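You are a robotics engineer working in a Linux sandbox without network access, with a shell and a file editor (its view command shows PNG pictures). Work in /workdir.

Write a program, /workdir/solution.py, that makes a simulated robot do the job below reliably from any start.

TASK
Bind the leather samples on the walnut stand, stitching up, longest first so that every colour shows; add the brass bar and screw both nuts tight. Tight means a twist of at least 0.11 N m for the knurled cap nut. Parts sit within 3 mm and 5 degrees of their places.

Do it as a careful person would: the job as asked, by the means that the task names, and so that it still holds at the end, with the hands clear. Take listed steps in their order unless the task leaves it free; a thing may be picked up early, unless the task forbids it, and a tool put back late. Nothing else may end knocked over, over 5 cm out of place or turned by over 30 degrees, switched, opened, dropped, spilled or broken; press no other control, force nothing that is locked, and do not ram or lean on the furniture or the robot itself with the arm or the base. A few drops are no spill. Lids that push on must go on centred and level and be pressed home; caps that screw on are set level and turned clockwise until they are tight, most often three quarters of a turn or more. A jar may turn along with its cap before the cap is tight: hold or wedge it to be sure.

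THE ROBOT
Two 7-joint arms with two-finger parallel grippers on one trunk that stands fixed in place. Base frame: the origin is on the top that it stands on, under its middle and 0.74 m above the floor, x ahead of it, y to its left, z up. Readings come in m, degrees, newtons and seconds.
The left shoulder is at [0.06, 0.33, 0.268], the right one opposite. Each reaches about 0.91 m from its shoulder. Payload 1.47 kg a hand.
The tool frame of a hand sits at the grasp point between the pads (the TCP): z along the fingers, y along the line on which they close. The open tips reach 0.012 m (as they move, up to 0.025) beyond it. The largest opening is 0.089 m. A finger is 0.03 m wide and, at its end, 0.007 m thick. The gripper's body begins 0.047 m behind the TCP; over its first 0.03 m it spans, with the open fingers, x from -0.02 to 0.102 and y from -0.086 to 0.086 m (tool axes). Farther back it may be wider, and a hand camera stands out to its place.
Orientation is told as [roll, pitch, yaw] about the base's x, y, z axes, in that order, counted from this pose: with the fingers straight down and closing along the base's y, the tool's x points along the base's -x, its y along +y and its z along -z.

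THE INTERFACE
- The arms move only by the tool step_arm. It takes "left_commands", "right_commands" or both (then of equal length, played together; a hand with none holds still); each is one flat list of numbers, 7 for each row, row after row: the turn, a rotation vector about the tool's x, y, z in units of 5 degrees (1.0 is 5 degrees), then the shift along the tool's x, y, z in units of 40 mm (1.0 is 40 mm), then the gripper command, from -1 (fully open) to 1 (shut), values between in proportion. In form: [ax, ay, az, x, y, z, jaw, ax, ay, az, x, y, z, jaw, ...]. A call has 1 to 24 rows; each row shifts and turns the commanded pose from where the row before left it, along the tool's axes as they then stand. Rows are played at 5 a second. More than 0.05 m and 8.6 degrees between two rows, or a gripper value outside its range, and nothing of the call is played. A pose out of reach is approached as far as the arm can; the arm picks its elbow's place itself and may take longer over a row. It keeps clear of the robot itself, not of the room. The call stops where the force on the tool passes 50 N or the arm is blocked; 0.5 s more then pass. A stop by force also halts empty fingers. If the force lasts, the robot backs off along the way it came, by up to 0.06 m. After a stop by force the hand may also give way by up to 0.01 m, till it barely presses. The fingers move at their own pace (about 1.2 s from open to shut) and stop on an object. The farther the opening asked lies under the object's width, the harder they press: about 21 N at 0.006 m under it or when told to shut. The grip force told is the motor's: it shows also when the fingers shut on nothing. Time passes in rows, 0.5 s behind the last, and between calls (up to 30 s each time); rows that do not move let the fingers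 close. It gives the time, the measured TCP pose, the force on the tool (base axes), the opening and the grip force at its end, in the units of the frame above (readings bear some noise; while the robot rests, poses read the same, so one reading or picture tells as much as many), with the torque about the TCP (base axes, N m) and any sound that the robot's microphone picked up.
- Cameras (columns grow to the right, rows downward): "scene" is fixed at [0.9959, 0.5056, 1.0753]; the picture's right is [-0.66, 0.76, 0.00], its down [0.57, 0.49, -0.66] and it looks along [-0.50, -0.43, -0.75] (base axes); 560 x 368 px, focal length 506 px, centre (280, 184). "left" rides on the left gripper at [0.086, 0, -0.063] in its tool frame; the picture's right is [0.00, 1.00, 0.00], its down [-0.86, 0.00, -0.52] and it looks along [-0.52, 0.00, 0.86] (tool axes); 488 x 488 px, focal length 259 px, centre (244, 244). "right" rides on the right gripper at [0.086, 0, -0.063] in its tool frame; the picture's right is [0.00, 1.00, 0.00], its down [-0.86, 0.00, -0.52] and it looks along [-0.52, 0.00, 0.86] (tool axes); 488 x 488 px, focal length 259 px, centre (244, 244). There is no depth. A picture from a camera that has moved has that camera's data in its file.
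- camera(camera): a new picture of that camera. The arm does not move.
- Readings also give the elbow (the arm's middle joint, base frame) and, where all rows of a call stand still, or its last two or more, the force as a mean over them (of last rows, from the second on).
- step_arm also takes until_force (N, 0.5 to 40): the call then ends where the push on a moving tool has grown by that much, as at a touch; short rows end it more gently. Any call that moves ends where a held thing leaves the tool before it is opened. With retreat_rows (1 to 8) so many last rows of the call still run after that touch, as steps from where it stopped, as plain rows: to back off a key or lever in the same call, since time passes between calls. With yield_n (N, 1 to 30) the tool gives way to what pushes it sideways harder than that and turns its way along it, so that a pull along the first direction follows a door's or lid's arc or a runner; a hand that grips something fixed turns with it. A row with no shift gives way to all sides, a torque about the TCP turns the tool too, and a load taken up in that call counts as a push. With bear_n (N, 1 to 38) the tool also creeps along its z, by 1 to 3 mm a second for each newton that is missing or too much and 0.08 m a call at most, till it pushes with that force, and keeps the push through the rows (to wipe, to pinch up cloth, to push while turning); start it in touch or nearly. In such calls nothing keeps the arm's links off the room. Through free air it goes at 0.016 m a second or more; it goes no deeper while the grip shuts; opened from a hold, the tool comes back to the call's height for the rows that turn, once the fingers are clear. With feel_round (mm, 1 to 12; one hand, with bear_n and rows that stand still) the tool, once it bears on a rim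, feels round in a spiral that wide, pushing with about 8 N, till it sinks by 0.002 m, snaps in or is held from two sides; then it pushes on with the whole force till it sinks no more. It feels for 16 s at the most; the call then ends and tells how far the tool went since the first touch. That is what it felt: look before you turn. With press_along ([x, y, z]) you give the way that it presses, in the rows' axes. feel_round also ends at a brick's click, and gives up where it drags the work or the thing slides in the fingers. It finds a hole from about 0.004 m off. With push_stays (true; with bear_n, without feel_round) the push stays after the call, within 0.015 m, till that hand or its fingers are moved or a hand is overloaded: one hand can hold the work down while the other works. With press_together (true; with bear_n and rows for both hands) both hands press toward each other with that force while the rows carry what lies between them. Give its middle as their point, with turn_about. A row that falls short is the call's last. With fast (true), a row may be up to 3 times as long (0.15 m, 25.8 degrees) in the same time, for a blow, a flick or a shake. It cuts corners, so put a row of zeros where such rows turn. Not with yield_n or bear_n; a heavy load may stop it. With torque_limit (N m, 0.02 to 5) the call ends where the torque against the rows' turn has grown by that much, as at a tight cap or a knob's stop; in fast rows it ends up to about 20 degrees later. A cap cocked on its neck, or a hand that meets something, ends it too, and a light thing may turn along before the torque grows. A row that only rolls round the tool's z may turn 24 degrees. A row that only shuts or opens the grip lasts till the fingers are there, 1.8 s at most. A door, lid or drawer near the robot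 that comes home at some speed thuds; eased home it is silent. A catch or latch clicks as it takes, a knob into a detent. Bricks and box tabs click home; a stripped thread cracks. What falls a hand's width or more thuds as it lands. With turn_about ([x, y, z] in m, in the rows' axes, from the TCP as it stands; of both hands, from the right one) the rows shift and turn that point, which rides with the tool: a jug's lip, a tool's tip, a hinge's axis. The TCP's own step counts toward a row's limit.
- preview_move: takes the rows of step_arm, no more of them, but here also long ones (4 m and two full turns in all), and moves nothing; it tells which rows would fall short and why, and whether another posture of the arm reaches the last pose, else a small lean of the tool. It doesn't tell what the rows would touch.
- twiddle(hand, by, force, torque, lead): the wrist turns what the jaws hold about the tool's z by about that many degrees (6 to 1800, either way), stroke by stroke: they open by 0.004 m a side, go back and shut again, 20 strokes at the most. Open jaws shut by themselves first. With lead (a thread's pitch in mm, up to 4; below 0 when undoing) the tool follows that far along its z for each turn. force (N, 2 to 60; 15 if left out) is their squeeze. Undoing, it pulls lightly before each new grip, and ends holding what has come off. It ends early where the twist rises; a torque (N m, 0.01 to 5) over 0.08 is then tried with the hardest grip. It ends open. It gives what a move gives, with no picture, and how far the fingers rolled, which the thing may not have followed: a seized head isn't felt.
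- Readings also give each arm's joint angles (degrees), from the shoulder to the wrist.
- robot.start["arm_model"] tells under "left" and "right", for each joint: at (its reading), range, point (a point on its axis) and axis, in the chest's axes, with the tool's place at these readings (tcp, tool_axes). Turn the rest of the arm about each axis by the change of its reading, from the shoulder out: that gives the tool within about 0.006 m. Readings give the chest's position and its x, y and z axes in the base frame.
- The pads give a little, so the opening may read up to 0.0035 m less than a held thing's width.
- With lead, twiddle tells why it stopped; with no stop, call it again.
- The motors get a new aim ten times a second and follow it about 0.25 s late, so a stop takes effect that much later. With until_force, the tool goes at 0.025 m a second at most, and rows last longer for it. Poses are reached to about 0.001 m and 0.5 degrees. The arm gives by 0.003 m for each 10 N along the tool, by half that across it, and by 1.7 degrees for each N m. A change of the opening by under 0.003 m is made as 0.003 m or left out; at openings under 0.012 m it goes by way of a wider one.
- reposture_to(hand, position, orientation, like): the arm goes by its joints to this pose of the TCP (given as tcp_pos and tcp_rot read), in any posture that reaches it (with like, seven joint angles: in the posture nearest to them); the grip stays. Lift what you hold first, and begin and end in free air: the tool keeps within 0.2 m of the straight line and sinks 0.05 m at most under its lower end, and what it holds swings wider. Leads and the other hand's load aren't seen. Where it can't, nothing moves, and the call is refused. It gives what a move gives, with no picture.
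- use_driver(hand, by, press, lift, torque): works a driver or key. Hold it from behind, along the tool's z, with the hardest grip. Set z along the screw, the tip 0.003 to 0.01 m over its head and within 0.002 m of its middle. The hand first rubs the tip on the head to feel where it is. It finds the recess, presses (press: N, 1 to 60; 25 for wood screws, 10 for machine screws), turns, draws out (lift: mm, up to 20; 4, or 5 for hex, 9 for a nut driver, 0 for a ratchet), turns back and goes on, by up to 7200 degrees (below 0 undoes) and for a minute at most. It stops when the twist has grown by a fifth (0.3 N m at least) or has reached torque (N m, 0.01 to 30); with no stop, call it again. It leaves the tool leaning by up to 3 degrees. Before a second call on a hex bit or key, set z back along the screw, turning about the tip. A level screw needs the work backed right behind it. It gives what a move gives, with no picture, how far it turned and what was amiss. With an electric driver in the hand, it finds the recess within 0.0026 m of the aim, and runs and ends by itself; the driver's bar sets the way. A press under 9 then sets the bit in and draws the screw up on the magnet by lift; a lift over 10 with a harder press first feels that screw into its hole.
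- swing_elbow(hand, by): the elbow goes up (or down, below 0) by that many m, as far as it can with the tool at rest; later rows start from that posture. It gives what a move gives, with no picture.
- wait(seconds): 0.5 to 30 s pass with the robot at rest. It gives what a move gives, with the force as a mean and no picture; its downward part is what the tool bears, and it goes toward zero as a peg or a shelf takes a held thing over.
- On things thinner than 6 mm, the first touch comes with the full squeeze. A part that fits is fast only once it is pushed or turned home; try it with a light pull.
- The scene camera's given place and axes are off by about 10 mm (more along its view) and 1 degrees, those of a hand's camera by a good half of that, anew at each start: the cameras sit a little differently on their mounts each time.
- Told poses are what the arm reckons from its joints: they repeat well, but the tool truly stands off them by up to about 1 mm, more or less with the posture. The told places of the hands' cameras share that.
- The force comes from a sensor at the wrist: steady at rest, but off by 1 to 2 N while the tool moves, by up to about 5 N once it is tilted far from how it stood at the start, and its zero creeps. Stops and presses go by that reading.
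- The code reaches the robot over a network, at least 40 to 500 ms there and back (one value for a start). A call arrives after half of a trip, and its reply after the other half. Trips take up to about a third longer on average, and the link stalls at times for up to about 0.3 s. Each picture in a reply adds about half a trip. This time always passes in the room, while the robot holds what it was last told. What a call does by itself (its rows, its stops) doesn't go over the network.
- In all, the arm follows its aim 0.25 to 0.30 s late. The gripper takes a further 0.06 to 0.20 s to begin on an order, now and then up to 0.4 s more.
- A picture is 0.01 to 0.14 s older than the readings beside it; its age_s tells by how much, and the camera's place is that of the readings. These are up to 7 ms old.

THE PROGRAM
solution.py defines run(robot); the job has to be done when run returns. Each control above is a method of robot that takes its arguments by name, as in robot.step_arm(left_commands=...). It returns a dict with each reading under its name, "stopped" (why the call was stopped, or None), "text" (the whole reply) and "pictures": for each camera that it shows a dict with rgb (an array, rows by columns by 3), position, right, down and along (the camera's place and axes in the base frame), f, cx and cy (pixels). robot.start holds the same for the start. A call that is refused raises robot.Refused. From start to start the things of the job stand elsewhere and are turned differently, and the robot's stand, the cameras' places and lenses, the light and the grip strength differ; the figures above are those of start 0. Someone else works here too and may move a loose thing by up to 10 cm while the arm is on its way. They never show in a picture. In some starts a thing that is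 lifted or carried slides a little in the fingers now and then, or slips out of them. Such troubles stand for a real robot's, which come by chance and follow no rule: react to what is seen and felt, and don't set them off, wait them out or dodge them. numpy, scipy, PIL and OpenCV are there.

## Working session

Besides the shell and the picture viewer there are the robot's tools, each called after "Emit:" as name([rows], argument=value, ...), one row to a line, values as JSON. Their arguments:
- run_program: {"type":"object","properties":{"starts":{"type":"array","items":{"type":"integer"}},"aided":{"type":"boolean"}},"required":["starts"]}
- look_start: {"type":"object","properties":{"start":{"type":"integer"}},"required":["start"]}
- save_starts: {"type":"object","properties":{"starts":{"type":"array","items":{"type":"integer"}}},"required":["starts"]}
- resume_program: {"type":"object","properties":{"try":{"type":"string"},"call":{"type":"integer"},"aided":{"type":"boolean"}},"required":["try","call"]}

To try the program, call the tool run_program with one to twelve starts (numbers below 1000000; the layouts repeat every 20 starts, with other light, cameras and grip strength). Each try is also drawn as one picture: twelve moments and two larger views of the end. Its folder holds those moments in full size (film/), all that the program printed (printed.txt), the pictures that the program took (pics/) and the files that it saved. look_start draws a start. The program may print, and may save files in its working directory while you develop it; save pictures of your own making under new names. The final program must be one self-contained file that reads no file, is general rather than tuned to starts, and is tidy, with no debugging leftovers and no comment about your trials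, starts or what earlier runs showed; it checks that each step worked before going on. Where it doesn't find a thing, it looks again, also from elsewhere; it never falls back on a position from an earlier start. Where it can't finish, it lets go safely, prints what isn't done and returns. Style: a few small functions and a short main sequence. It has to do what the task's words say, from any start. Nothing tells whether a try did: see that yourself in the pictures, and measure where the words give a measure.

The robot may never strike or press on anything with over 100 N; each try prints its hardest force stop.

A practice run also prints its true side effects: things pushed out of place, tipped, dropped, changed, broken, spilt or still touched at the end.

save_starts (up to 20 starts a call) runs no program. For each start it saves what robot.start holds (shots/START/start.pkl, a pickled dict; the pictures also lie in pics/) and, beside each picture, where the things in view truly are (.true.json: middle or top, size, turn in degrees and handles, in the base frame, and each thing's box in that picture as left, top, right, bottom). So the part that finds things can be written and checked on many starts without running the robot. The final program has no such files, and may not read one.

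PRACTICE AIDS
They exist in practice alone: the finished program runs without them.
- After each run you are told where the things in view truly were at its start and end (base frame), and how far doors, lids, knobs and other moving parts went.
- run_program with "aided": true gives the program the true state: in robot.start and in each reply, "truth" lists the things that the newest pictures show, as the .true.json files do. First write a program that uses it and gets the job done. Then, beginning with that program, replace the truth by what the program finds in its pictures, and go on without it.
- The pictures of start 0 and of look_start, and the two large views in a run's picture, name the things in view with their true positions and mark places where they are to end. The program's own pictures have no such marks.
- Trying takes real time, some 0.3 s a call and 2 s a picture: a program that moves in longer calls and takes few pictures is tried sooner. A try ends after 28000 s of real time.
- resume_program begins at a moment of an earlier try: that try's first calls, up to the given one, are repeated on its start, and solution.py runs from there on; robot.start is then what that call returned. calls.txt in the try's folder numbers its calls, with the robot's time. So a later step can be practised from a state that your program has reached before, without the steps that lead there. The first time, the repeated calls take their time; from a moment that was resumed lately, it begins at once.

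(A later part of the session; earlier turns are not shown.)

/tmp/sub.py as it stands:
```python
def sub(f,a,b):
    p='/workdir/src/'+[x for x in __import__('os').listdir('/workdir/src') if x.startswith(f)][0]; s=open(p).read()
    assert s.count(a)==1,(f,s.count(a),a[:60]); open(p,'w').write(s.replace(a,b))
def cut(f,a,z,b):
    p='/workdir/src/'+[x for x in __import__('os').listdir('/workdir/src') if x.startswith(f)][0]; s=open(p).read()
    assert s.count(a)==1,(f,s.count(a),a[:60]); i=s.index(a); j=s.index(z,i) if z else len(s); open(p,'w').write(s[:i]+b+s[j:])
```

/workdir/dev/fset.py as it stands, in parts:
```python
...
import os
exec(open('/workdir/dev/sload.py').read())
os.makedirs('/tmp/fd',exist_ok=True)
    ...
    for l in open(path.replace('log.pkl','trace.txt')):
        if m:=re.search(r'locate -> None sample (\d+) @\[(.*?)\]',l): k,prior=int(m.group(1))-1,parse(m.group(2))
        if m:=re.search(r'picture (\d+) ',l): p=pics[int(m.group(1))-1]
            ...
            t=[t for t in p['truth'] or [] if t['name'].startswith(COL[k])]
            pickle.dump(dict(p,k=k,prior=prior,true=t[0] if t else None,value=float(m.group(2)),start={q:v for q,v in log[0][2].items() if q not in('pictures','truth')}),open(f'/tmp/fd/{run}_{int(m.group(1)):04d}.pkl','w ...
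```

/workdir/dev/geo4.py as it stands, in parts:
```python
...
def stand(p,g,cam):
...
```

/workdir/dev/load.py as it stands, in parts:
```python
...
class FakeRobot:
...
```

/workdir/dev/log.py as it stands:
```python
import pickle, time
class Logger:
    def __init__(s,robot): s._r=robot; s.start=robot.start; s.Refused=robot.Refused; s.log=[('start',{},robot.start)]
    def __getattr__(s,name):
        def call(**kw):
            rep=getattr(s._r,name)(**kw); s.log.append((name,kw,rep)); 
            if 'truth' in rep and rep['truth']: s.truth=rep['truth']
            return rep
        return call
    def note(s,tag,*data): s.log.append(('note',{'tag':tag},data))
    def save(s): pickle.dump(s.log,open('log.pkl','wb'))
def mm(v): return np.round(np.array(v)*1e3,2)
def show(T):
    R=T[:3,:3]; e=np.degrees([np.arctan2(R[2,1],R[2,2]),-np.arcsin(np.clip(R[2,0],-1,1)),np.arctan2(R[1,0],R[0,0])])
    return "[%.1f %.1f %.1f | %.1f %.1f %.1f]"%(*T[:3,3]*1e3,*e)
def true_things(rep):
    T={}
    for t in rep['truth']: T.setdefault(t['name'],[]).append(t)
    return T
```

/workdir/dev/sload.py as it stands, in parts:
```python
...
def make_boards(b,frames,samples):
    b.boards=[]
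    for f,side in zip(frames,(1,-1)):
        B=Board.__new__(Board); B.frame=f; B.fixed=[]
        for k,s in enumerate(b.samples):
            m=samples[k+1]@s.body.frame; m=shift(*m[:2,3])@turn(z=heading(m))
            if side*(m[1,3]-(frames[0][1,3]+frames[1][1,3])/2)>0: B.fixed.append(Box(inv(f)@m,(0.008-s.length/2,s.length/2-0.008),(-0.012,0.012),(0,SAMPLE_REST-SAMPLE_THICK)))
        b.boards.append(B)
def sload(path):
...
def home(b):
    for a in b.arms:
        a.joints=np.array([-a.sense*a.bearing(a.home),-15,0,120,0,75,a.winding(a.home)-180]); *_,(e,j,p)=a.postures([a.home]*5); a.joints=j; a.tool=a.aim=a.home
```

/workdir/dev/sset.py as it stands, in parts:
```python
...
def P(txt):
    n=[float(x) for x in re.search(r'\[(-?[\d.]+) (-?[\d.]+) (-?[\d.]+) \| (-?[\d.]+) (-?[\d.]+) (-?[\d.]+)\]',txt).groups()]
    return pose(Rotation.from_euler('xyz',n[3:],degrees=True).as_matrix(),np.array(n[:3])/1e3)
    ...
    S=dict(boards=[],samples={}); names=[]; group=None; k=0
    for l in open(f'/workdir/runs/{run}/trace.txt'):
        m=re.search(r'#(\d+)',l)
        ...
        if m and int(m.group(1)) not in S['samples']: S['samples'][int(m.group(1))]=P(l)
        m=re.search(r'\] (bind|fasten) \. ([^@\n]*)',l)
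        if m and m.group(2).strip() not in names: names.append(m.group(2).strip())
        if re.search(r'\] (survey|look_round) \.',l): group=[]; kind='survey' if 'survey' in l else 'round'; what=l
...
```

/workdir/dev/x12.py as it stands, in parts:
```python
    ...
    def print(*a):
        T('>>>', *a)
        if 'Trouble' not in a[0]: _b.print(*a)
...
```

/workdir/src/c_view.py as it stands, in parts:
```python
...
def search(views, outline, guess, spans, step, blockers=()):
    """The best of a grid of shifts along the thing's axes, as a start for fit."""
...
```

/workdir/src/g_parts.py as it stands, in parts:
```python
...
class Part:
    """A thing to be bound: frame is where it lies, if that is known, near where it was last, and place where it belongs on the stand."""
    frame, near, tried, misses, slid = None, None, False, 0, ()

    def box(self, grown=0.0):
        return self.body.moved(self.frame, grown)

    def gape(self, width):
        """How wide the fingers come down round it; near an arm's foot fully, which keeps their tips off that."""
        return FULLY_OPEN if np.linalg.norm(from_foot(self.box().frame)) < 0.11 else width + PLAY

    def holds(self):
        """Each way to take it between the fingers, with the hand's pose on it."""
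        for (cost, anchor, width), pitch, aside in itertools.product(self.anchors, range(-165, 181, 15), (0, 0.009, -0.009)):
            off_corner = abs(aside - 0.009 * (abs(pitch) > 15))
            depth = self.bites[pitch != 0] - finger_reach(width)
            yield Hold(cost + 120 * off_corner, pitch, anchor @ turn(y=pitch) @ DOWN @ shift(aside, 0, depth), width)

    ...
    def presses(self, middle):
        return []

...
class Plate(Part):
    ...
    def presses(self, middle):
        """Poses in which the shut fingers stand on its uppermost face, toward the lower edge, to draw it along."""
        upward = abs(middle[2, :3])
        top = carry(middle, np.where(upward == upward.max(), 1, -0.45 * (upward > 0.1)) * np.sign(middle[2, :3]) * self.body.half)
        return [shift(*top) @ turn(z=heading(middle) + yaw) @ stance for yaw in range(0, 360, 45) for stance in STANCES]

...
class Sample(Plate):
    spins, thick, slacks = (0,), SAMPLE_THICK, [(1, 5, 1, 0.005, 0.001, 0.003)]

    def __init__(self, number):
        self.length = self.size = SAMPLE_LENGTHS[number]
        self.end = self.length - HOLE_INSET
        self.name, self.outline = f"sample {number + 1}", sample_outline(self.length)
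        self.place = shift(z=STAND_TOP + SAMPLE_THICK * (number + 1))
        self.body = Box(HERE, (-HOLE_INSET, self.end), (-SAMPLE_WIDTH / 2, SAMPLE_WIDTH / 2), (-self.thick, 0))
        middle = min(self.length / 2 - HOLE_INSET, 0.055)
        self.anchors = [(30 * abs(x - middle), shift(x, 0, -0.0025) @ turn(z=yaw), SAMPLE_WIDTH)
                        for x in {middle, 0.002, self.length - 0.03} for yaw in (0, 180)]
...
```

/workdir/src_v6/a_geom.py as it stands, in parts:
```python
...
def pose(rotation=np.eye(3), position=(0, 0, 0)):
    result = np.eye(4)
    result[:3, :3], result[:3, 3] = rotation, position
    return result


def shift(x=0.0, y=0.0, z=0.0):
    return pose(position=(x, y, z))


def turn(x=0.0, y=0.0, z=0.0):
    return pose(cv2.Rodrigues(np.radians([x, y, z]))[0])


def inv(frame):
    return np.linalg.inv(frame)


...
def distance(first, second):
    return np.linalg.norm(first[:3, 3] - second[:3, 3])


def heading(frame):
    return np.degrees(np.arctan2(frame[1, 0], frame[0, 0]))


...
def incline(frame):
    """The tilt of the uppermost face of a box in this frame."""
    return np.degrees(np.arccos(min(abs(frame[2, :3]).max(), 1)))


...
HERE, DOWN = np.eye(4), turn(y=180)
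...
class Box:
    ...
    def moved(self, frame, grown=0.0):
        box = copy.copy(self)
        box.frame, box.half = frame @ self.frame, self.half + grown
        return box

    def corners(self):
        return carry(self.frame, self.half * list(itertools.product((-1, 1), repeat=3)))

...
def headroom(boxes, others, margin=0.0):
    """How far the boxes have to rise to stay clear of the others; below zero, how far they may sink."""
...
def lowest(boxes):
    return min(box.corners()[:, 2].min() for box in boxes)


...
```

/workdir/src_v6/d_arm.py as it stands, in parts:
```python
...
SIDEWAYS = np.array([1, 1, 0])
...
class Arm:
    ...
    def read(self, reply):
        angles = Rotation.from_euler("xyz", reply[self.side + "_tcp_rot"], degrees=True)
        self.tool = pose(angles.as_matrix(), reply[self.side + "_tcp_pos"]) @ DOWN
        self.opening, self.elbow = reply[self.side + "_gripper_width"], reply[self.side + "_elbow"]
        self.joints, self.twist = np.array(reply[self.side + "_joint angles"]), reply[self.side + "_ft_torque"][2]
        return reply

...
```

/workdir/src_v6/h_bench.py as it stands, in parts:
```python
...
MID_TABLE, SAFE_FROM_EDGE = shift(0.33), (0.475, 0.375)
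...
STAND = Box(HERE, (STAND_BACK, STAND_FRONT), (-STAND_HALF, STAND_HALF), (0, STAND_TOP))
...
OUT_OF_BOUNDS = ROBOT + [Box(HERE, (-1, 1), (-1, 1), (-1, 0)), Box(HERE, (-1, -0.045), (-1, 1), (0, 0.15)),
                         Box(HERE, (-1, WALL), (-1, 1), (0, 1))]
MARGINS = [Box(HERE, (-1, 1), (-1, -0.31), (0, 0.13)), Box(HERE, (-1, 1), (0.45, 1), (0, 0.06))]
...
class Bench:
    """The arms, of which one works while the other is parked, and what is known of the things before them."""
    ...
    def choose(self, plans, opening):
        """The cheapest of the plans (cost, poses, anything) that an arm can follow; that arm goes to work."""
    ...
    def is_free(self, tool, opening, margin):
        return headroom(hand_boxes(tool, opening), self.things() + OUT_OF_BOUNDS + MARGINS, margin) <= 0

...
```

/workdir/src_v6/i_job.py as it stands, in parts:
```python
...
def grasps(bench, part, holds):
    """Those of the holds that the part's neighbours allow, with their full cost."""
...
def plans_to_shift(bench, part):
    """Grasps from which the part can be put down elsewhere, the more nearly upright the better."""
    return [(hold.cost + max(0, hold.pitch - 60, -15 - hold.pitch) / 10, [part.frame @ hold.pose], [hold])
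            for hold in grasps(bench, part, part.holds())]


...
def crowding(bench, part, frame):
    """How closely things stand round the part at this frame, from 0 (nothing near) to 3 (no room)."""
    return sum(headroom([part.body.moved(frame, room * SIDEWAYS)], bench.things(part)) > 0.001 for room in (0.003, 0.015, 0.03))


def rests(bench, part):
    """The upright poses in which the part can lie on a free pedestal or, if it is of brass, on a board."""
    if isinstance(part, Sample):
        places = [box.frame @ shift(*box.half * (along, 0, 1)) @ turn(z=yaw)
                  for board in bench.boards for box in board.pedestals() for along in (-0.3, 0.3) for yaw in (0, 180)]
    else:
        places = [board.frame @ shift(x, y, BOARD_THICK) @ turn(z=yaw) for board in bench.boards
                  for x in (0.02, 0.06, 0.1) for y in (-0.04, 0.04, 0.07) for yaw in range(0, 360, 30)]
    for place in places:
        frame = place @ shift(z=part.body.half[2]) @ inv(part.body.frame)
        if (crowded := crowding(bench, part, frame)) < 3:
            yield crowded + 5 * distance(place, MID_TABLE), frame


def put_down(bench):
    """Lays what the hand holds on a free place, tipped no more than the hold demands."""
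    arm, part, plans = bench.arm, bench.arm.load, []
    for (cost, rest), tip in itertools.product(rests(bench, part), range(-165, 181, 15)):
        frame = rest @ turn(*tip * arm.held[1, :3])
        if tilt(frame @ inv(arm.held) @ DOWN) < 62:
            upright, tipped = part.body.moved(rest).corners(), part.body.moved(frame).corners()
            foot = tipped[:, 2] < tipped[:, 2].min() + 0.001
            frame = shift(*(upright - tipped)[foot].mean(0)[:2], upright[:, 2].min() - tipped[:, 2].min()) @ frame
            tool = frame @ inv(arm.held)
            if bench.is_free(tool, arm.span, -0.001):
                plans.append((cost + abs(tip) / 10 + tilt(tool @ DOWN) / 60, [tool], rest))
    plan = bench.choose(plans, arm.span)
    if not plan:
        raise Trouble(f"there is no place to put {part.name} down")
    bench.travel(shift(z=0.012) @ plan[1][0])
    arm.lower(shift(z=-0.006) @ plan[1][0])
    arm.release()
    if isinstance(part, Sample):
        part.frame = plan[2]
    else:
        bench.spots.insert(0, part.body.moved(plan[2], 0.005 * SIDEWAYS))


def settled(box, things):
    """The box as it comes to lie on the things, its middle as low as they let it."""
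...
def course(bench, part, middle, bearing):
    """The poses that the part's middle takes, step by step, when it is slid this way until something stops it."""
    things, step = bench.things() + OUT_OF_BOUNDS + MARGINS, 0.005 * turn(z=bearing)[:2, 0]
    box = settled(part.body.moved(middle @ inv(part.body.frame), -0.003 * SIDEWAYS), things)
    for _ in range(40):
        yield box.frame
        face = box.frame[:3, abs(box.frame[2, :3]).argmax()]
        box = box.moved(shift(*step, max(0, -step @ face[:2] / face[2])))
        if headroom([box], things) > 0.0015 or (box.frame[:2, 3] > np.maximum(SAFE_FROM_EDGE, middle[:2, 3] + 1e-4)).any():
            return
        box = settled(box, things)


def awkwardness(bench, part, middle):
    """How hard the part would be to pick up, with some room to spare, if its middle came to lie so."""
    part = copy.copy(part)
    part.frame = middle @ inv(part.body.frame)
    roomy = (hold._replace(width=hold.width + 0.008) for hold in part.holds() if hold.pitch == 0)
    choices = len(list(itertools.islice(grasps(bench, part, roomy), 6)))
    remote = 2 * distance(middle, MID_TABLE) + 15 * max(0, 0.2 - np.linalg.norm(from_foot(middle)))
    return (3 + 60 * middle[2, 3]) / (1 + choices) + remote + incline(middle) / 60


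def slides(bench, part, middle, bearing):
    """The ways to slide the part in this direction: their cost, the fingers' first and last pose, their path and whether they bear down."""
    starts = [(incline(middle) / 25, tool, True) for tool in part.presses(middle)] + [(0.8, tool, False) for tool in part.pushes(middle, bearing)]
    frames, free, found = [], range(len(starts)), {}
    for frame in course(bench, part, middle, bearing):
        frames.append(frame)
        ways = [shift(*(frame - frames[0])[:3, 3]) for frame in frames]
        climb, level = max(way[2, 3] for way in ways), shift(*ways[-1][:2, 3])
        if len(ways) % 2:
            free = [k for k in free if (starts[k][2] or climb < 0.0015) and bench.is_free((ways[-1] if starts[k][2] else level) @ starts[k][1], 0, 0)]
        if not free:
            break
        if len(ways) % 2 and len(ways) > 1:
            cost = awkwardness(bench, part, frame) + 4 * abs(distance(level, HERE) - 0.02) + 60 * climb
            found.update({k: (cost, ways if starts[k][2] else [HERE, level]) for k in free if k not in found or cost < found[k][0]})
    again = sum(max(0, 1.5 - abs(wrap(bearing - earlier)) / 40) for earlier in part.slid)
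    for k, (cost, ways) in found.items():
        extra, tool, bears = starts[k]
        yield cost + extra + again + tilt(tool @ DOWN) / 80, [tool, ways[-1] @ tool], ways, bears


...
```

```bash
cd /workdir && python - <<'E'
exec(open('/tmp/sub.py').read())
sub('i_','''    """The upright poses in which the part can lie on a free pedestal or, if it is of brass, on a board."""''','''    """The poses in which the part can lie on a free pedestal or, if it is of brass, on a board; upright ones cost least."""''')
sub('i_','''    for place in places:
        frame = place @ shift(z=part.body.half[2]) @ inv(part.body.frame)
        if (crowded := crowding(bench, part, frame)) < 3:
            yield crowded + 5 * distance(place, MID_TABLE), frame''','''    for place, roll in itertools.product(places, part.rolls):
        frame = place @ shift(z=part.body.half[2]) @ turn(x=roll) @ inv(part.body.frame)
        if (crowded := crowding(bench, part, frame)) < 3:
            yield crowded + 5 * distance(place, MID_TABLE) + roll / 15, frame''')
sub('i_','itertools.product(rests(bench, part), range(-165, 181, 15))','itertools.product(rests(bench, part), part.tips)')
sub('i_','''            upright, tipped = part.body.moved(rest)''','''            lying, tipped = part.body.moved(rest)''')
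sub('i_','''shift(*(upright - tipped)[foot].mean(0)[:2], upright[:, 2].min()''','''shift(*(lying - tipped)[foot].mean(0)[:2], lying[:, 2].min()''')
sub('g_','''    frame, near, tried, misses, slid = None, None, False, 0, ()
''','''    frame, near, tried, misses, slid = None, None, False, 0, ()
    rolls, tips = (0,), range(-165, 181, 15)
''')
sub('g_','''[(1, 5, 1, 0.005, 0.001, 0.003)]
''','''[(1, 5, 1, 0.005, 0.001, 0.003)]
    rolls, tips = (0, 180), range(-75, 76, 15)
''')
E
awk '/#2[0-9][0-9] |#3[01][0-9] /' runs/040_start80/trace.txt | sed -n '/survey \./,/drag/p' | grep -v picture | sed -E 's/^\[ *[0-9.]+ (#[0-9]+) cpu *[0-9]+\] */\1 /' | cut -c1-110 | tail -32; sed -n '1,200p' runs/040_start80/trace.txt | grep -E "track|level_mount|find_stand|survey" | cut -c20-120 | head -12
```

```text
#306 track -> ([321.7 243.0 -0.9 | -0.0 -0.0 0.6], 0.758)
#306 refit -> ([320.2 -153.1 -0.8 | 0.0 -0.0 -4.5], 0.640)
#306 track -> ([320.2 -153.1 -0.8 | 0.0 -0.0 -4.5], 0.640)
#306 refit -> ([192.6 159.6 20.3 | 0.0 -0.0 0.7], 0.726)
#306 refit -> ([190.7 -142.7 20.9 | 0.0 -0.0 -4.5], 0.782)
#306 refit -> ([360.0 -156.0 21.1 | -0.0 -0.0 -4.5], 0.746)
#306 refit -> ([372.6 161.3 21.0 | -0.0 -0.0 0.7], 0.789)
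#306 refit -> ([373.4 -240.0 20.8 | 0.0 -0.0 -4.1], 0.550)
#306 refit -> ([396.1 -76.7 21.1 | -0.0 -0.0 -4.3], 0.624)
#306 refit -> ([401.4 244.0 21.2 | -0.0 -0.0 0.3], 0.535)
#306 sample 3 @[264.2 -23.1 18.2 | 11.1 -1.5 12.1]
#306 sample 4 @[192.6 159.6 20.3 | 0.0 -0.0 0.7]
#306 sample 5 @[190.7 -142.7 20.9 | 0.0 -0.0 -4.5]
#306 sample 6 @[360.0 -156.0 21.1 | -0.0 -0.0 -4.5]
#306 sample 7 @[372.6 161.3 21.0 | -0.0 -0.0 0.7]
#306 sample 8 @[373.4 -240.0 20.8 | 0.0 -0.0 -4.1]
#306 sample 9 @[396.1 -76.7 21.1 | -0.0 -0.0 -4.3]
#306 sample 10 @[401.4 244.0 21.2 | -0.0 -0.0 0.3]
#306 spot box [445.7 376.9 6.0 | 0.0 -0.0 91.0][9.97 7.84 9.  ]
#306 spot box [388.9 370.5 6.0 | 0.0 -0.0 91.2][9.03 7.57 9.  ]
#306 spot box [96.3 75.0 6.0 | 0.0 -0.0 69.7][25.65 10.93  9.  ]
#306 survey -> None
#306 bind . sample 3 @[264.2 -23.1 18.2 | 11.1 -1.5 12.1]
#307 choose 2 -> left 0.00 [274.7 56.6 114.9 | -180.0 0.0 3.5]
#313 refit -> ([226.2 53.1 31.4 | 0.0 0.0 3.5], 0.417)
#314 choose 2 -> left 0.00 [274.7 56.6 134.9 | -180.0 0.0 3.5]
#318 refit -> ([228.0 53.0 33.9 | 0.0 0.0 3.5], 0.427)
#318 shows_in_place -> False sample 3 @[264.2 -23.1 18.2 | 11.1 -1.5 12.1]
#318 locate -> None sample 3 @[264.2 -23.1 18.2 | 11.1 -1.5 12.1]
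#318 choose 0 -> left NONE
#318 choose 0 -> left NONE
#318 drag . sample 3 @[264.2 -23.1 18.2 | 11.1 -1.5 12.1]
] survey .
3]   find_stand -> ([227.9 53.8 0.3 | 0.0 0.0 3.6], 0.723)
4]   level_mount -> ([228.5 53.7 -0.2 | 0.0 0.0 3.5], 0.756)
5]   level_mount -> ([228.6 53.4 0.4 | 0.0 0.0 3.7], 0.812)
8]   track -> ([321.6 243.0 -0.9 | -0.0 -0.0 0.6], 0.701)
8]   track -> ([320.0 -153.0 -0.9 | -0.0 -0.0 -4.6], 0.672)
8]   survey -> None
8] survey .
46]   track -> ([228.6 53.9 -0.2 | 0.0 0.0 3.6], 0.530)
46]   track -> ([321.7 243.1 -1.0 | -0.0 -0.0 0.6], 0.733)
46]   track -> ([320.1 -153.0 -1.0 | -0.0 -0.0 -4.6], 0.651)
48]   survey -> None
```

```bash
cd /workdir && cat > dev/dstate.py <<'E'
"""states at each drag (or any trace word) from the traces"""
exec(open('/workdir/dev/sload.py').read())
def P(txt):
    n=[float(x) for x in re.search(r'\[(-?[\d.]+) (-?[\d.]+) (-?[\d.]+) \| (-?[\d.]+) (-?[\d.]+) (-?[\d.]+)\]',txt).groups()]
    return pose(Rotation.from_euler('xyz',n[3:],degrees=True).as_matrix(),np.array(n[:3])/1e3)
START={k:v for k,v in pickle.load(open('/tmp/fd/'+sorted(__import__('os').listdir('/tmp/fd'))[0],'rb'))['start'].items()}
sh=lambda T:re.sub(r'\.\d','',show(T))
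def states(run,word='drag \\.'):
    first={}; cur={}; spots=[]; names=[]; boards0=None; insurvey=False; tracks=[]
    lines=open(f'/workdir/runs/{run}/trace.txt').readlines()
    for i,l in enumerate(lines):
        m=re.search(r'#(\d+)',l)
        if not m: continue
        call=int(m.group(1))
        if '] survey .' in l: insurvey=True; tracks=[]; spots=[]
        if 'level_mount ->' in l: stand=P(l)
        if 'track ->' in l:
            if insurvey: tracks.append(P(l))
            else: stand=P(l)
        if m:=re.search(r'\]     sample (\d+)( @)?',l):
            cur[int(m.group(1))]=P(l) if m.group(2) else None
            if m.group(2): first.setdefault(int(m.group(1)),P(l))
        if m:=re.search(r'locate -> None sample (\d+) @',l): cur[int(m.group(1))]=P(l)
        if m:=re.search(r'spot box .*\]\[ *([\d.]+) +([\d.]+) +([\d.]+)',l): h=np.array([float(x) for x in m.groups()])/1e3; spots.append(Box(P(l),*[(-x,x) for x in h]))
        if 'survey ->' in l:
            insurvey=False; boards=[shift(z=-t[2,3])@t for t in tracks[-2:]]; boards0=boards0 or boards
            if len(tracks)==3: stand=tracks[0]
        if (m:=re.search(r'\] (bind|fasten) \. ([^@\n]*)',l)) and m.group(2).strip() not in names: names.append(m.group(2).strip())
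        if re.search(r'\] +'+word,l) and names:
            b=Bench(FakeRobot(START)); b.stand=stand; b.bound=b.parts[:len(names)-1]; make_boards(b,boards0,first); b.spots=list(spots); home(b)
            for B,f in zip(b.boards,boards): B.frame=f
            for k,s in enumerate(b.samples):
                if s not in b.bound: s.frame=cur.get(k+1)
            part=b.parts[len(b.bound)]
            if '@[' in l: part.frame=P(l)
            yield call,b,part,lines[i:]
def offline(b):
    for a in b.arms: a.can_follow=lambda path:True
    def take_up(arm): b.arm=arm
    b.take_up=take_up
E
cat > /tmp/d1.py <<'E'
exec(open('/workdir/dev/dstate.py').read())
for run in sys.argv[1:]:
    print(run)
    for call,b,s,rest in states('040_start'+run):
        m=s.box().frame; ch=re.findall(r'\[[^\]]*\|[^\]]*\]',rest[1] if 'choose' in rest[1] else next(l for l in rest if 'choose' in l))
        d=mm(P(ch[1])[:3,3]-P(ch[0])[:3,3]).round().astype(int) if ch else None
        nxt=next((l for l in rest[1:] if f'locate -> None {s.name} @' in l),None); tr=[P(l) for l in rest[1:80] if 'track ->' in l][:3]
        moved=[int(1e3*np.hypot(*(t-f)[:2,3])) for t,f in zip(tr,[b.stand]+[x.frame for x in b.boards])]
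        after=P(nxt)@s.body.frame if nxt else None
        print(' ',call,s.name[7:],'mid',sh(inv(b.stand)@m),'by',d,'got',mm((after-m)[:3,3]).round().astype(int) if nxt else None,'incl %d'%incline(after) if nxt else '','moved',moved)
E
python /tmp/d1.py 80 81 82 83 84 85 86 88 89 90 91
```

```text
80
  318 3 mid [81 -70 17 | 11 -1 8] by [130   8 -14] got [106   6 -15] incl 0 moved [8, 0, 30]
  422 5 mid [-5 -226 15 | -11 -1 -2] by [ 17 -10   2] got [18 -4  1] incl 14 moved [0, 0, 0]
  466 5 mid [13 -231 16 | -14 -0 0] by [-19  -6   1] got [-18  -1   0] incl 15 moved [0, 0, 0]
  508 5 mid [-5 -232 17 | -15 -0 0] by [ -5 -20   1] got [ -4 -18   1] incl 0 moved [0, 0, 7]
81
  222 4 mid [19 62 18 | -12 2 0] by [-90   0  -1] got [-90  -4  -4] incl 8 moved [0, 0, 0]
82
  172 2 mid [67 -55 19 | 28 0 -6] by [17 10  4] got [16  5 -3] incl 32 moved [0, 0, 0]
  214 2 mid [84 -51 16 | 32 1 -1] by [-8  6  4] got [-7  1  0] incl 32 moved [0, 0, 0]
  256 2 mid [77 -49 16 | 32 0 -0] by [99 12  0] got [101   2 -14] incl 0 moved [5, 0, 34]
  340 3 mid [-43 -287 18 | -15 -0 -8] by [29 -7  0] got [30 -7  0] incl 0 moved [0, 0, 1]
  445 3 mid [83 -69 12 | 21 -0 -0] by [148  25  -9] got [137  21 -10] incl 0 moved [0, 0, 0]
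  564 5 mid [-37 -204 18 | -13 0 -9] by [19 -5  0] got [20 -1  0] incl 14 moved [0, 0, 0]
  607 5 mid [-17 -209 17 | -14 0 -11] by [-20  -3   0] got [-21  -1   1] incl 14 moved [0, 0, 0]
  649 5 mid [-38 -206 17 | -14 0 -11] by [  5 -19   0] got [  5 -17   1] incl 0 moved [0, 0, 10]
  753 5 mid [52 -76 2 | 0 -0 4] by [158  27   0] got [158  28   0] incl 0 moved [0, 0, 0]
  901 6 mid [93 -93 5 | -6 -0 15] by [127  59  -2] got [125  57  -3] incl 0 moved [0, 0, 0]
83
  405 4 mid [72 50 20 | -32 0 1] by [190  -6 -16] got [132 -12  -4] incl 33 moved [0, 0, 0]
  450 4 mid [204 42 17 | -33 0 -12] by [ 17 -58 -11] got [ 17 -47 -15] incl 0 moved [0, 1, 0]
  582 5 mid [62 -72 9 | -11 -2 -1] by [20 -1  0] got [19 -1  0] incl 12 moved [0, 0, 0]
  624 5 mid [81 -73 9 | -12 -2 -0] by [-10   0   0] got [-10  -1   3] incl 12 moved [0, 0, 0]
  666 5 mid [71 -74 12 | -11 -6 -3] by [ 32 -38  10] got [ 22 -24  -4] incl 14 moved [0, 0, 19]
  708 5 mid [94 -97 8 | -14 0 -3] by [-59 -10   6] got [-56 -10   0] incl 13 moved [0, 0, 11]
  750 5 mid [39 -109 8 | -13 0 -0] by [ -9 -29   9] got [ -5 -19   0] incl 13 moved [0, 0, 15]
  792 5 mid [35 -129 8 | -13 -0 1] by [164  43  -7] got [148  33  -7] incl 0 moved [0, 0, 0]
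  888 5 mid [182 -91 2 | 0 -0 2] by [ 0 20  0] got [ 0 20  0] incl 0 moved [0, 0, 0]
  1026 6 mid [97 -69 11 | 21 -0 -0] by [110  -4  -9] got [ 74  -7 -10] incl 0 moved [0, 0, 0]
84
  164 2 mid [50 -76 6 | -10 0 -1] by [-42 -43  11] got [-24 -20   3] incl 14 moved [0, 0, 8]
  206 2 mid [25 -95 9 | -14 -0 0] by [-86 -28   8] got [-63  -3   0] incl 14 moved [0, 0, 0]
  249 2 mid [-37 -95 9 | -14 -0 0] by [ 54 -27   9] got [32 -8  0] incl 14 moved [0, 0, 12]
  292 2 mid [-5 -105 9 | -14 -0 0] by [ 68 -14   6] got [63 -8  0] incl 14 moved [0, 0, 11]
  335 2 mid [57 -116 9 | -14 0 0] by [76 49 -7] got [72 44 -7] incl 0 moved [0, 0, 0]
  572 3 mid [16 -318 18 | 0 -0 0] by [50  2  0] got [49  1  0] incl 0 moved [0, 0, 0]
  743 3 mid [64 -89 2 | 0 -0 2] by [170   9   0] got [167   9   0] incl 0 moved [0, 0, 0]
  968 6 mid [95 -64 13 | 23 -0 -0] by [120   6 -10] got [115   4 -11] incl 0 moved [0, 0, 0]
85
  137 1 mid [79 56 20 | 0 -0 2] by [  0 -20  -2] got [  0 -20   0] incl 0 moved [0, 0, 0]
  472 1 mid [-112 154 11 | 0 6 -176] by [ 0 10  0] got [0 4 1] incl 7 moved [0, 0, 0]
  533 1 mid [-111 158 12 | -0 7 -174] by [ 0 10  0] got [-2  4 -2] incl 6 moved [0, 0, 0]
86
  418 3 mid [97 -74 5 | -3 -1 1] by [190   0   0] got [185  -1  -3] incl 0 moved [0, 0, 0]
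  606 5 mid [83 -72 2 | 0 -0 -0] by [20  0  0] got [20 -3  0] incl 0 moved [0, 0, 0]
  648 5 mid [103 -76 2 | 0 -0 -0] by [190  -1   0] got [188  -2   0] incl 0 moved [0, 0, 1]
88
  273 5 mid [74 -76 2 | 0 -0 0] by [160  -2   0] got [160   0   0] incl 0 moved [0, 0, 0]
  424 6 mid [87 -75 2 | 0 -0 2] by [150  -1   0] got [150  -1   0] incl 0 moved [0, 0, 0]
  559 7 mid [93 76 10 | 18 0 -3] by [-3 20  4] got [-1 15  1] incl 19 moved [0, 11, 0]
  601 7 mid [91 91 11 | 19 1 -2] by [15 13  5] got [12  1  0] incl 19 moved [0, 2, 0]
  643 7 mid [103 92 11 | 19 -0 -1] by [-25  17   4] got [-19  12   0] incl 19 moved [0, 12, 0]
  684 7 mid [84 103 11 | 19 0 -2] by [149 -14  -2] got [149 -20  -3] incl 12 moved [0, 0, 0]
  728 7 mid [233 89 8 | 12 0 -1] by [ -6 -19  -6] got [ -5 -18  -6] incl 0 moved [0, 0, 0]
  1097 7 mid [41 -167 15 | 11 -0 1] by [ 5 19  3] got [ 4 14  2] incl 16 moved [0, 0, 2]
  1139 7 mid [44 -153 17 | 16 0 1] by [-14  14   0] got [-15  12   1] incl 0 moved [0, 0, 2]
89
  225 3 mid [35 -58 15 | 25 -0 0] by [190   5   0] got [184   4  -5] incl 11 moved [0, 0, 0]
  364 4 mid [44 78 13 | 25 0 -9] by [-39  31   5] got [-37   1  -5] incl 10 moved [0, 11, 0]
  409 4 mid [7 80 8 | 10 -0 4] by [-139  -13    0] got [-44 -10  -1] incl 8 moved [0, 0, 0]
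  746 4 mid [28 -74 19 | 177 0 -168] by [-5 -8 -8] got [-6 -7 -1] incl 0 moved [1, 0, 0]
  982 4 mid [-77 94 10 | -16 0 177] by [-22 -21  -7] got [-20 -23  -7] incl 1 moved [0, 0, 0]
  1232 7 mid [99 78 9 | 11 0 -1] by [120  -4   0] got [120  -1  -2] incl 8 moved [0, 0, 0]
  1495 8 mid [73 -73 9 | -11 -0 1] by None got [ 0 -1  0] incl 12 moved [0, 0, 0]
  1570 8 mid [73 -74 9 | -12 1 1] by None got [0 0 0] incl 12 moved [0, 0, 0]
  1642 8 mid [73 -74 8 | -12 0 1] by None got [0 0 0] incl 11 moved [0, 0, 0]
  1717 8 mid [74 -74 8 | -11 -0 1] by None got [0 1 8] incl 0 moved [0, 0, 0]
90
  239 2 mid [44 -77 2 | 0 -0 0] by [140  -1   0] got [138  -3   0] incl 0 moved [0, 0, 0]
  479 6 mid [84 -75 2 | 0 -0 -3] by [130  -2   0] got [129  -4   0] incl 0 moved [0, 0, 0]
91
  165 2 mid [81 -73 8 | -10 -0 0] by [-20   1   0] got [-16  -2   0] incl 11 moved [0, 0, 0]
  206 2 mid [65 -76 8 | -11 -1 3] by [20  0  0] got [21 -3  1] incl 13 moved [0, 0, 0]
  248 2 mid [86 -77 9 | -13 -0 5] by [-10   2  -1] got [-7  3 -1] incl 11 moved [0, 0, 0]
  290 2 mid [78 -75 8 | -11 -0 3] by [10 -2  1] got [ 9 -5  0] incl 14 moved [0, 0, 0]
  332 2 mid [88 -80 9 | -14 0 6] by [ -6 -30   9] got [ -4 -19   0] incl 14 moved [0, 0, 17]
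  374 2 mid [84 -99 9 | -14 -0 9] by [ 11 -28   9] got [  7 -20   0] incl 14 moved [0, 0, 20]
  462 2 mid [93 -119 8 | -14 0 9] by [-25 -31   9] got [-20 -24   0] incl 14 moved [0, 0, 19]
  503 2 mid [74 -143 9 | -14 0 12] by [ 4 50 -7] got [ 6 46 -6] incl 0 moved [0, 0, 1]
  708 3 mid [100 -346 18 | 0 -0 12] by None got [0 0 0] incl 0 moved [0, 0, 0]
  835 3 mid [100 -347 19 | 0 0 12] by None got [0 0 0] incl 0 moved [0, 0, 0]
  962 3 mid [100 -347 18 | 0 -0 12] by None got None  moved []
```

```bash
cd /workdir && python - <<'E'
exec(open('/tmp/sub.py').read())
sub('i_','''    things, step = bench.things() + OUT_OF_BOUNDS + MARGINS, 0.005 * turn(z=bearing)[:2, 0]
    box = settled(part.body.moved(middle @ inv(part.body.frame), -0.003 * SIDEWAYS), things)
''','''    box, step = part.body.moved(middle @ inv(part.body.frame), -0.003 * SIDEWAYS), 0.005 * turn(z=bearing)[:2, 0]
    things = [thing for thing in bench.things() + OUT_OF_BOUNDS + MARGINS if lowest([thing]) < box.corners()[:, 2].max() - 0.002]
    box = settled(box, things)
''')
sub('i_','''    roomy = (hold._replace(width=hold.width + 0.008) for hold in part.holds() if hold.pitch == 0)
    choices = len(list(itertools.islice(grasps(bench, part, roomy), 6)))
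''','''    roomy = (hold._replace(width=hold.width + 0.008) for hold in part.holds() if hold.pitch == 0)
    choices = len(list(itertools.islice(grasps(bench, part, roomy), 6)))
    hemmed_in = headroom([part.box(0.025 * SIDEWAYS)], [STAND.moved(bench.stand)]) > 0.001
''')
sub('i_','return (3 + 60 * middle[2, 3]) / (1 + choices)','return (3 + 60 * middle[2, 3] + 1.5 * hemmed_in) / (1 + choices)')
sub('i_','+ 60 * climb','+ 300 * max(0, climb - 0.001)')
E
cat > /tmp/d2.py <<'E'
exec(open('/workdir/dev/dstate.py').read())
want=collections.defaultdict(list)
for a in sys.argv[1:]: want[a.split(':')[0]]+=[int(x) for x in a.split(':')[1].split(',')]
for run in want:
    for call,b,s,rest in states('040_start'+run):
        if call not in want[run]: continue
        offline(b); m=s.box().frame; s.frame=None; t=time.time()
        W=[w for be in [*heading(m)+np.arange(0,360,15),*(heading(w)+k for w in [b.stand]+[x.frame for x in b.boards] for k in (0,180))] for w in slides(b,s,m,be)]
        out=[]; t=time.time()-t
        for _ in range(3):
            p=b.choose(W,0.001)
            if not p: break
            d=p[2][-1][:3,3]; out.append('%.2f %s %s'%(p[0],mm(d).astype(int),'press' if p[3] else 'push')); W=[w for w in W if np.linalg.norm(w[2][-1][:3,3]-d)>0.012+0.3*np.linalg.norm(d)]
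        print(run,call,s.name[7:],sh(inv(b.stand)@m),'%.0fs'%t,' ; '.join(out),flush=True)
E
(python /tmp/d2.py 80:318,422,466 82:172,256,564 83:405,582,708 84:164,249 > /tmp/o1 & python /tmp/d2.py 86:606 88:559,643,1097 89:225,364,409,1232,1495 91:165,332,708 > /tmp/o2; wait); cat /tmp/o1 /tmp/o2
```

```text
80 318 3 [81 -70 17 | 11 -1 8] 16s 1.49 [48 10  0] press ; 1.78 [129   7 -13] press ; 2.40 [14 13  2] press
80 422 5 [-5 -226 15 | -11 -1 -2] 23s 1.58 [-57  16  -6] press ; 1.73 [ 17 -10   1] press ; 1.75 [-17  -9   1] press
80 466 5 [13 -231 16 | -14 -0 0] 22s 1.56 [19 -4  1] press ; 1.59 [-19  -5   1] press ; 1.59 [  5 -19   1] press
82 172 2 [67 -55 19 | 28 0 -6] 20s 2.44 [119  14  -1] press ; 2.57 [190   0 -14] press ; 3.04 [17 10  3] press
82 256 2 [77 -49 16 | 32 0 -0] 9s 2.50 [99 12  0] press ; 2.86 [8 5 2] press ; 5.80 [-19  -2   0] push
82 564 5 [-37 -204 18 | -13 0 -9] 23s 1.54 [19 -5  0] press ; 1.57 [  5 -19   0] press ; 1.58 [-19  -3   0] press
83 405 4 [72 50 20 | -32 0 1] 15s 2.74 [189  -6 -16] press ; 3.63 [109 -10  -1] press ; 3.41 [-150    1   -6] press
83 582 5 [62 -72 9 | -11 -2 -1] 7s 5.80 [30  0  0] press ; 5.90 [-19   1   0] press ; 5.98 [ 8 -5  0] press
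83 708 5 [94 -97 8 | -14 0 -3] 23s 1.77 [157  28  -6] press ; 3.20 [-59 -10   5] press ; 3.38 [ 65 -23   6] press
84 164 2 [50 -76 6 | -10 0 -1] 16s 3.72 [ 97 -23   7] press ; 3.82 [ 28 -27   8] press ; 3.90 [-27 -28   8] press
84 249 2 [-37 -95 9 | -14 -0 0] 10s 3.16 [ 26 -13   5] press ; 3.60 [ 68 -14   6] press ; 4.04 [  1 -29   9] press
86 606 5 [83 -72 2 | 0 -0 -0] 15s 3.87 [160   0   0] press ; 4.84 [ 9 -2  0] press ; 4.85 [-20   0   0] press
88 559 7 [93 76 10 | 18 0 -3] 22s 2.08 [139  -6   0] press ; 2.71 [-4 29  4] press ; 3.09 [-24  17   4] press
88 643 7 [103 92 11 | 19 -0 -1] 29s 2.11 [129  -5   0] press ; 2.56 [-13  14   3] press ; 2.85 [39  7  3] press
88 1097 7 [41 -167 15 | 11 -0 1] 25s 1.74 [48 12  0] press ; 1.83 [10 17  2] press ; 1.86 [-13  14   2] press
89 225 3 [35 -58 15 | 25 -0 0] 15s 2.40 [-110    0    0] push ; 2.57 [169   4   0] press ; 5.33 [67 19 10] press
89 364 4 [44 78 13 | 25 0 -9] 19s 2.55 [-89  12   0] push ; 3.31 [-39  30   5] press ; 3.42 [160  -1   2] press
89 409 4 [7 80 8 | 10 -0 4] 13s 1.85 [-139  -12   -5] press ; 3.58 [139   2   0] press ; 5.86 [ 9 -4  0] press
89 1232 7 [99 78 9 | 11 0 -1] 17s 2.07 [119  -3   0] press ; 5.84 [-19  -4   0] press ; 5.85 [19 -5  0] press
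89 1495 8 [73 -73 9 | -11 -0 1] 2s 
91 165 2 [81 -73 8 | -10 -0 0] 7s 5.78 [20  0  0] press ; 5.81 [-19   0   0] press
91 332 2 [88 -80 9 | -14 0 6] 13s 3.44 [ 11 -16   6] press ; 3.78 [ 30 -26   8] press ; 3.80 [-13 -27   8] press
91 708 3 [100 -346 18 | 0 -0 12] 2s 
```

```bash
cd /workdir && cat > /tmp/d3.py <<'E'
exec(open('/workdir/dev/dstate.py').read())
for a in sys.argv[1:]:
  for call,b,s,rest in states('040_start'+a.split(':')[0]):
    if call!=int(a.split(':')[1]): continue
    offline(b); m=s.box().frame; I=inv(b.stand); print(a,sh(I@m),'shift plans',len(plans_to_shift(b,s)),'boards',[sh(I@B.frame) for B in b.boards]); s.frame=None
    print('  near',[(x.name[7:],sh(I@x.box().frame)) for x in b.samples if x.frame is not None and distance(x.box().frame,m)<0.14])
    for be in (0,180,90,-90):
        C=list(course(b,s,m,heading(b.stand)+be)); st=s.presses(m)
        free=[sum(b.is_free(shift(*(f-C[0])[:3,3])@t,0,0) for t in st) for f in C[::4]]
        print('  ',be,len(C),sh(I@C[0]),sh(I@C[-1]),free,['%.1f'%awkwardness(b,s,f) for f in C[::4]])
E
python /tmp/d3.py 80:422 82:564 83:582 91:165 89:1495 84:164
```

```text
80:422 [-5 -226 15 | -11 -1 -2] shift plans 0 boards ['[98 178 -0 | 0 -0 -1]', '[83 -247 -0 | 0 -0 -0]']
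  near []
   0 13 [-5 -226 16 | -14 -0 -2] [54 -226 16 | -13 0 -2] [np.int64(33), np.int64(34), np.int64(36), np.int64(38)] ['4.6', '4.6', '4.6', '4.5']
   180 40 [-5 -226 16 | -14 -0 -2] [-200 -226 2 | 0 0 -4] [np.int64(33), np.int64(33), np.int64(35), np.int64(37), np.int64(38), np.int64(36), np.int64(32), np.int64(32), np.int64(31), np.int64(27)] ['4.6', '4.6', '2.0', '1.3', '1.4', '1.5', '1.5', '1.6', '1.7', '1.7']
   90 5 [-5 -226 16 | -14 -0 -2] [-5 -206 10 | -0 0 -2] [np.int64(33), np.int64(17)] ['4.6', '4.0']
   -90 13 [-5 -226 16 | -14 -0 -2] [-5 -286 14 | 9 0 -2] [np.int64(33), np.int64(33), np.int64(24), np.int64(23)] ['4.6', '1.0', '4.8', '4.5']
82:564 [-37 -204 18 | -13 0 -9] shift plans 0 boards ['[123 178 0 | 0 -0 -9]', '[48 -239 0 | 0 -0 -12]']
  near []
   0 13 [-37 -204 18 | -15 0 -9] [22 -204 16 | -11 0 -9] [np.int64(39), np.int64(33), np.int64(36), np.int64(40)] ['4.8', '4.6', '4.5', '4.5']
   180 40 [-37 -204 18 | -15 0 -9] [-232 -204 3 | 0 0 -9] [np.int64(39), np.int64(39), np.int64(36), np.int64(30), np.int64(36), np.int64(34), np.int64(30), np.int64(29), np.int64(21), np.int64(14)] ['4.8', '1.0', '1.1', '1.6', '1.7', '1.7', '1.8', '1.9', '2.0', '2.0']
   90 6 [-37 -204 18 | -15 0 -9] [-37 -179 11 | -0 0 -9] [np.int64(39), np.int64(34)] ['4.8', '4.4']
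   -90 12 [-37 -204 18 | -15 0 -9] [-37 -259 15 | 9 -0 -9] [np.int64(39), np.int64(32), np.int64(0)] ['4.8', '1.0', '4.7']
83:582 [62 -72 9 | -11 -2 -1] shift plans 0 boards ['[110 193 -0 | 0 -0 2]', '[107 -204 -0 | 0 -0 -3]']
  near []
   0 12 [62 -72 7 | -12 0 -1] [117 -72 7 | -11 0 -1] [np.int64(22), np.int64(22), np.int64(23)] ['5.4', '5.3', '5.3']
   180 22 [62 -72 7 | -12 0 -1] [-42 -72 9 | -16 0 -1] [np.int64(22), np.int64(19), np.int64(11), np.int64(7), np.int64(7), np.int64(5)] ['5.4', '5.5', '5.5', '5.6', '5.6', '5.7']
   90 1 [62 -72 7 | -12 0 -1] [62 -72 7 | -12 0 -1] [np.int64(22)] ['5.4']
   -90 2 [62 -72 7 | -12 0 -1] [62 -77 8 | -14 0 -1] [np.int64(22)] ['5.4']
91:165 [81 -73 8 | -10 -0 0] shift plans 0 boards ['[120 202 -0 | 0 -0 2]', '[151 -192 -0 | 0 -0 7]']
  near [('5', '[62 -203 18 | 0 -0 7]')]
   0 11 [81 -73 8 | -11 -1 0] [131 -73 9 | -13 -1 1] [np.int64(22), np.int64(23), np.int64(25)] ['5.4', '5.4', '5.4']
   180 20 [81 -73 8 | -11 -1 0] [-13 -73 7 | -9 -0 0] [np.int64(22), np.int64(22), np.int64(16), np.int64(12), np.int64(6)] ['5.4', '5.4', '5.4', '5.4', '5.4']
   90 1 [81 -73 8 | -11 -1 0] [81 -73 8 | -11 -1 0] [np.int64(22)] ['5.4']
   -90 1 [81 -73 8 | -11 -1 0] [81 -73 8 | -11 -1 0] [np.int64(22)] ['5.4']
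89:1495 [73 -73 9 | -11 -0 1] shift plans 0 boards ['[47 210 0 | 0 -0 -2]', '[3 -201 0 | 0 -0 0]']
  near [('9', '[102 -138 19 | 9 -4 30]')]
   0 2 [73 -73 18 | 0 -0 1] [78 -73 18 | 0 -0 1] [np.int64(0)] ['0.9']
   180 40 [73 -73 18 | 0 -0 1] [-121 -73 8 | -12 0 2] [np.int64(0), np.int64(0), np.int64(0), np.int64(3), np.int64(0), np.int64(0), np.int64(0), np.int64(0), np.int64(0), np.int64(0)] ['0.9', '0.9', '1.0', '3.0', '5.4', '5.4', '1.5', '1.2', '5.5', '4.1']
   90 1 [73 -73 18 | 0 -0 1] [73 -73 18 | 0 -0 1] [np.int64(0)] ['0.9']
   -90 1 [73 -73 18 | 0 -0 1] [73 -73 18 | 0 -0 1] [np.int64(0)] ['0.9']
84:164 [50 -76 6 | -10 0 -1] shift plans 0 boards ['[150 184 -0 | 0 -0 -2]', '[84 -208 -0 | 0 -0 -1]']
  near [('9', '[174 -128 18 | 0 -0 -1]')]
   0 40 [50 -76 7 | -12 -0 -1] [245 -76 6 | -10 0 -1] [np.int64(22), np.int64(24), np.int64(29), np.int64(31), np.int64(31), np.int64(31), np.int64(35), np.int64(40), np.int64(40), np.int64(40)] ['5.4', '5.3', '5.3', '5.3', '5.2', '5.2', '5.2', '5.2', '5.2', '5.3']
   180 15 [50 -76 7 | -12 -0 -1] [-19 -76 7 | -12 0 -1] [np.int64(22), np.int64(14), np.int64(9), np.int64(11)] ['5.4', '5.4', '5.5', '5.5']
   90 1 [50 -76 7 | -12 -0 -1] [50 -76 7 | -12 -0 -1] [np.int64(22)] ['5.4']
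   -90 3 [50 -76 7 | -12 -0 -1] [50 -86 9 | -16 -0 -1] [np.int64(22)] ['5.4']
```

```bash
cd /workdir && python - <<'E'
exec(open('/tmp/sub.py').read())
cut('i_','''    frames, free, found = [], range(len(starts)), {}''','''    again = sum(''','''    frames, results, free, found = [], [5], range(len(starts)), {}
    for frame in course(bench, part, middle, bearing):
        frames.append(frame)
        if len(frames) % 2 == 0:
            continue
        ways = [shift(*(frame - frames[0])[:3, 3]) for frame in frames]
        climb, level = max(way[2, 3] for way in ways), shift(*ways[-1][:2, 3])
        free = [k for k in free if (starts[k][2] or climb < 0.0015) and bench.is_free((ways[-1] if starts[k][2] else level) @ starts[k][1], 0, 0)]
        if not free:
            break
        if len(ways) > 1:
            results.append(awkwardness(bench, part, frame))
            cost = 0.7 * results[-1] + 0.3 * results[-2] + 4 * abs(distance(level, HERE) - 0.02) + 300 * max(0, climb - 0.001)
            found.update({k: (cost, ways if starts[k][2] else [HERE, level]) for k in free if k not in found or cost < found[k][0]})
''')
E
(python /tmp/d2.py 80:318,422,466 82:172,564,753 83:582,888 84:164,572 > /tmp/o1 & python /tmp/d2.py 85:137 86:606 88:559,728,1097 89:746,982 91:165 > /tmp/o2; wait); cat /tmp/o1 /tmp/o2
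```

```text
80 318 3 [81 -70 17 | 11 -1 8] 16s 1.53 [48 10  0] press ; 1.84 [139   8 -13] press ; 3.19 [14 13  2] press
80 422 5 [-5 -226 15 | -11 -1 -2] 23s 1.63 [-67  18  -6] press ; 1.74 [  5 -19   1] press ; 1.78 [ 25 -15   1] press
80 466 5 [13 -231 16 | -14 -0 0] 21s 1.58 [17 -9  1] press ; 1.60 [-17 -10   1] press ; 1.62 [  0 -19   1] press
82 172 2 [67 -55 19 | 28 0 -6] 18s 2.48 [129  15  -2] press ; 3.37 [67 18  4] press ; 3.39 [25 15  5] press
82 564 5 [-37 -204 18 | -13 0 -9] 22s 1.54 [19 -5  0] press ; 1.57 [  5 -19   0] press ; 1.58 [-19  -5   0] press
82 753 5 [52 -76 2 | 0 -0 4] 10s 1.48 [167  28   0] press ; 4.74 [19  4  0] press ; 4.76 [ 13 -14   0] press
83 582 5 [62 -72 9 | -11 -2 -1] 8s 5.76 [10  0  0] press ; 5.80 [-9  0  0] press
83 888 5 [182 -91 2 | 0 -0 2] 25s 0.73 [-10  17   0] press ; 0.75 [ 9 17  0] press ; 0.90 [77 20  0] press
84 164 2 [50 -76 6 | -10 0 -1] 16s 4.41 [ 50 -48  10] press ; 4.56 [-48 -50  10] press ; 4.71 [ 97 -23   7] press
84 572 3 [16 -318 18 | 0 -0 0] 6s 1.86 [49  2  0] press ; 2.23 [19 -4  0] press ; 2.67 [-19   4   0] press
85 137 1 [79 56 20 | 0 -0 2] 36s 0.85 [  7 -28  -1] press ; 0.90 [ 34 -19  -1] press ; 0.97 [ 7 28  0] press
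86 606 5 [83 -72 2 | 0 -0 -0] 15s 3.92 [170   0   0] press ; 4.85 [-20   0   0] press ; 4.90 [ 9 -2  0] press
88 559 7 [93 76 10 | 18 0 -3] 22s 2.23 [149  -9  -1] press ; 2.77 [-4 29  4] press ; 3.35 [17 24  6] press
88 728 7 [233 89 8 | 12 0 -1] 26s 1.33 [ -2 -29  -5] press ; 1.55 [11 16  0] press ; 1.58 [-16 -47  -5] press
88 1097 7 [41 -167 15 | 11 -0 1] 24s 1.75 [48 12  0] press ; 1.87 [21 20  2] press ; 1.87 [ 0 30  2] press
89 746 4 [28 -74 19 | 177 0 -168] 15s 4.38 [29  0 -3] press ; 4.47 [-19   6  -2] press ; 4.56 [10 16 -1] press
89 982 4 [-77 94 10 | -16 0 177] 26s 2.01 [-52 -28  -6] press ; 2.04 [-41 -68  -6] press ; 2.20 [-87 -20  -6] press
91 165 2 [81 -73 8 | -10 -0 0] 6s 5.70 [9 0 0] press ; 5.72 [-9  0  0] press
```

```bash
cd /workdir && python - <<'E'
exec(open('/tmp/sub.py').read())
sub('i_','''    hemmed_in = headroom([part.box(0.025 * SIDEWAYS)], [STAND.moved(bench.stand)]) > 0.001
''','''    hemmed_in = max(0, 0.2 - distance(middle, bench.stand @ STAND.frame))
''')
sub('i_','1.5 * hemmed_in','12 * hemmed_in')
sub('i_','300 * max(0, climb','450 * max(0, climb')
E
cat > /tmp/d4.py <<'E'
exec(open('/workdir/dev/dstate.py').read())
for a in sys.argv[1:]:
  for call,b,s,rest in states('040_start'+a.split(':')[0]):
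    if call!=int(a.split(':')[1]): continue
    offline(b); m=s.box().frame; I=inv(b.stand); s.frame=None
    C=list(course(b,s,m,heading(b.stand)+180)); print(a,[sh(I@c) for c in C[-3:]])
    box=s.body.moved(shift(*-0.005*b.stand[:2,0])@C[-1]@inv(s.body.frame),-0.003*SIDEWAYS)
    for t in b.things():
        h=headroom([box],[t])
        if h>0: print('   ',round(h*1e3,1),sh(I@t.frame),mm(t.half).round())
E
python /tmp/d4.py 83:582 91:165 84:164; python /tmp/d2.py 91:374,462 84:164
```

```text
83:582 ['[-32 -72 9 | -15 0 -1]', '[-37 -72 9 | -16 0 -1]', '[-42 -72 9 | -16 0 -1]']
    0.0 [107 -204 3 | 0 -0 -3] [156. 118.   4.]
91:165 ['[-3 -73 7 | -9 -0 0]', '[-8 -73 7 | -9 -0 0]', '[-13 -73 7 | -9 -0 0]']
84:164 ['[-9 -76 7 | -12 0 -1]', '[-14 -76 7 | -12 0 -1]', '[-19 -76 7 | -12 0 -1]']
    0.0 [84 -208 3 | 0 -0 -1] [156. 118.   4.]
91 374 2 [84 -99 9 | -14 -0 9] 19s 3.13 [-158  -18    0] push ; 4.33 [69 -9  6] press ; 4.52 [-64 -26   6] press
91 462 2 [93 -119 8 | -14 0 9] 29s 2.24 [-129  -15   -1] press ; 3.08 [-190    0    0] push ; 4.39 [ 69 -10   6] press
84 164 2 [50 -76 6 | -10 0 -1] 15s 5.01 [189   9   0] press ; 5.71 [-9  2  0] press ; 5.71 [9 2 0] press
```

```bash
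cd /workdir && sed -i 's/heading(b.stand)+180/heading(b.stand)/; s/shift(\*-0.005/shift(*0.005/; s/for t in b.things():/print(sh(b.stand))\n    for t in b.things()+OUT_OF_BOUNDS+MARGINS:/' /tmp/d4.py && python /tmp/d4.py 83:582 91:165
```

```text
83:582 ['[107 -72 7 | -11 0 -1]', '[112 -72 7 | -11 0 -1]', '[117 -72 7 | -11 0 -1]']
[178 58 0 | 0 0 -1]
    11.1 [200 -127 18 | 0 -0 -3] [34. 28.  2.]
91:165 ['[121 -73 9 | -12 -1 1]', '[126 -73 9 | -12 -1 1]', '[131 -73 9 | -13 -1 1]']
[166 49 0 | 0 0 -2]
    0.1 [151 -192 3 | 0 -0 7] [156. 118.   4.]
    2.9 [228 -100 7 | 0 -0 7] [26. 14.  8.]
    11.5 [228 -100 18 | 0 -0 7] [34. 28.  2.]
```

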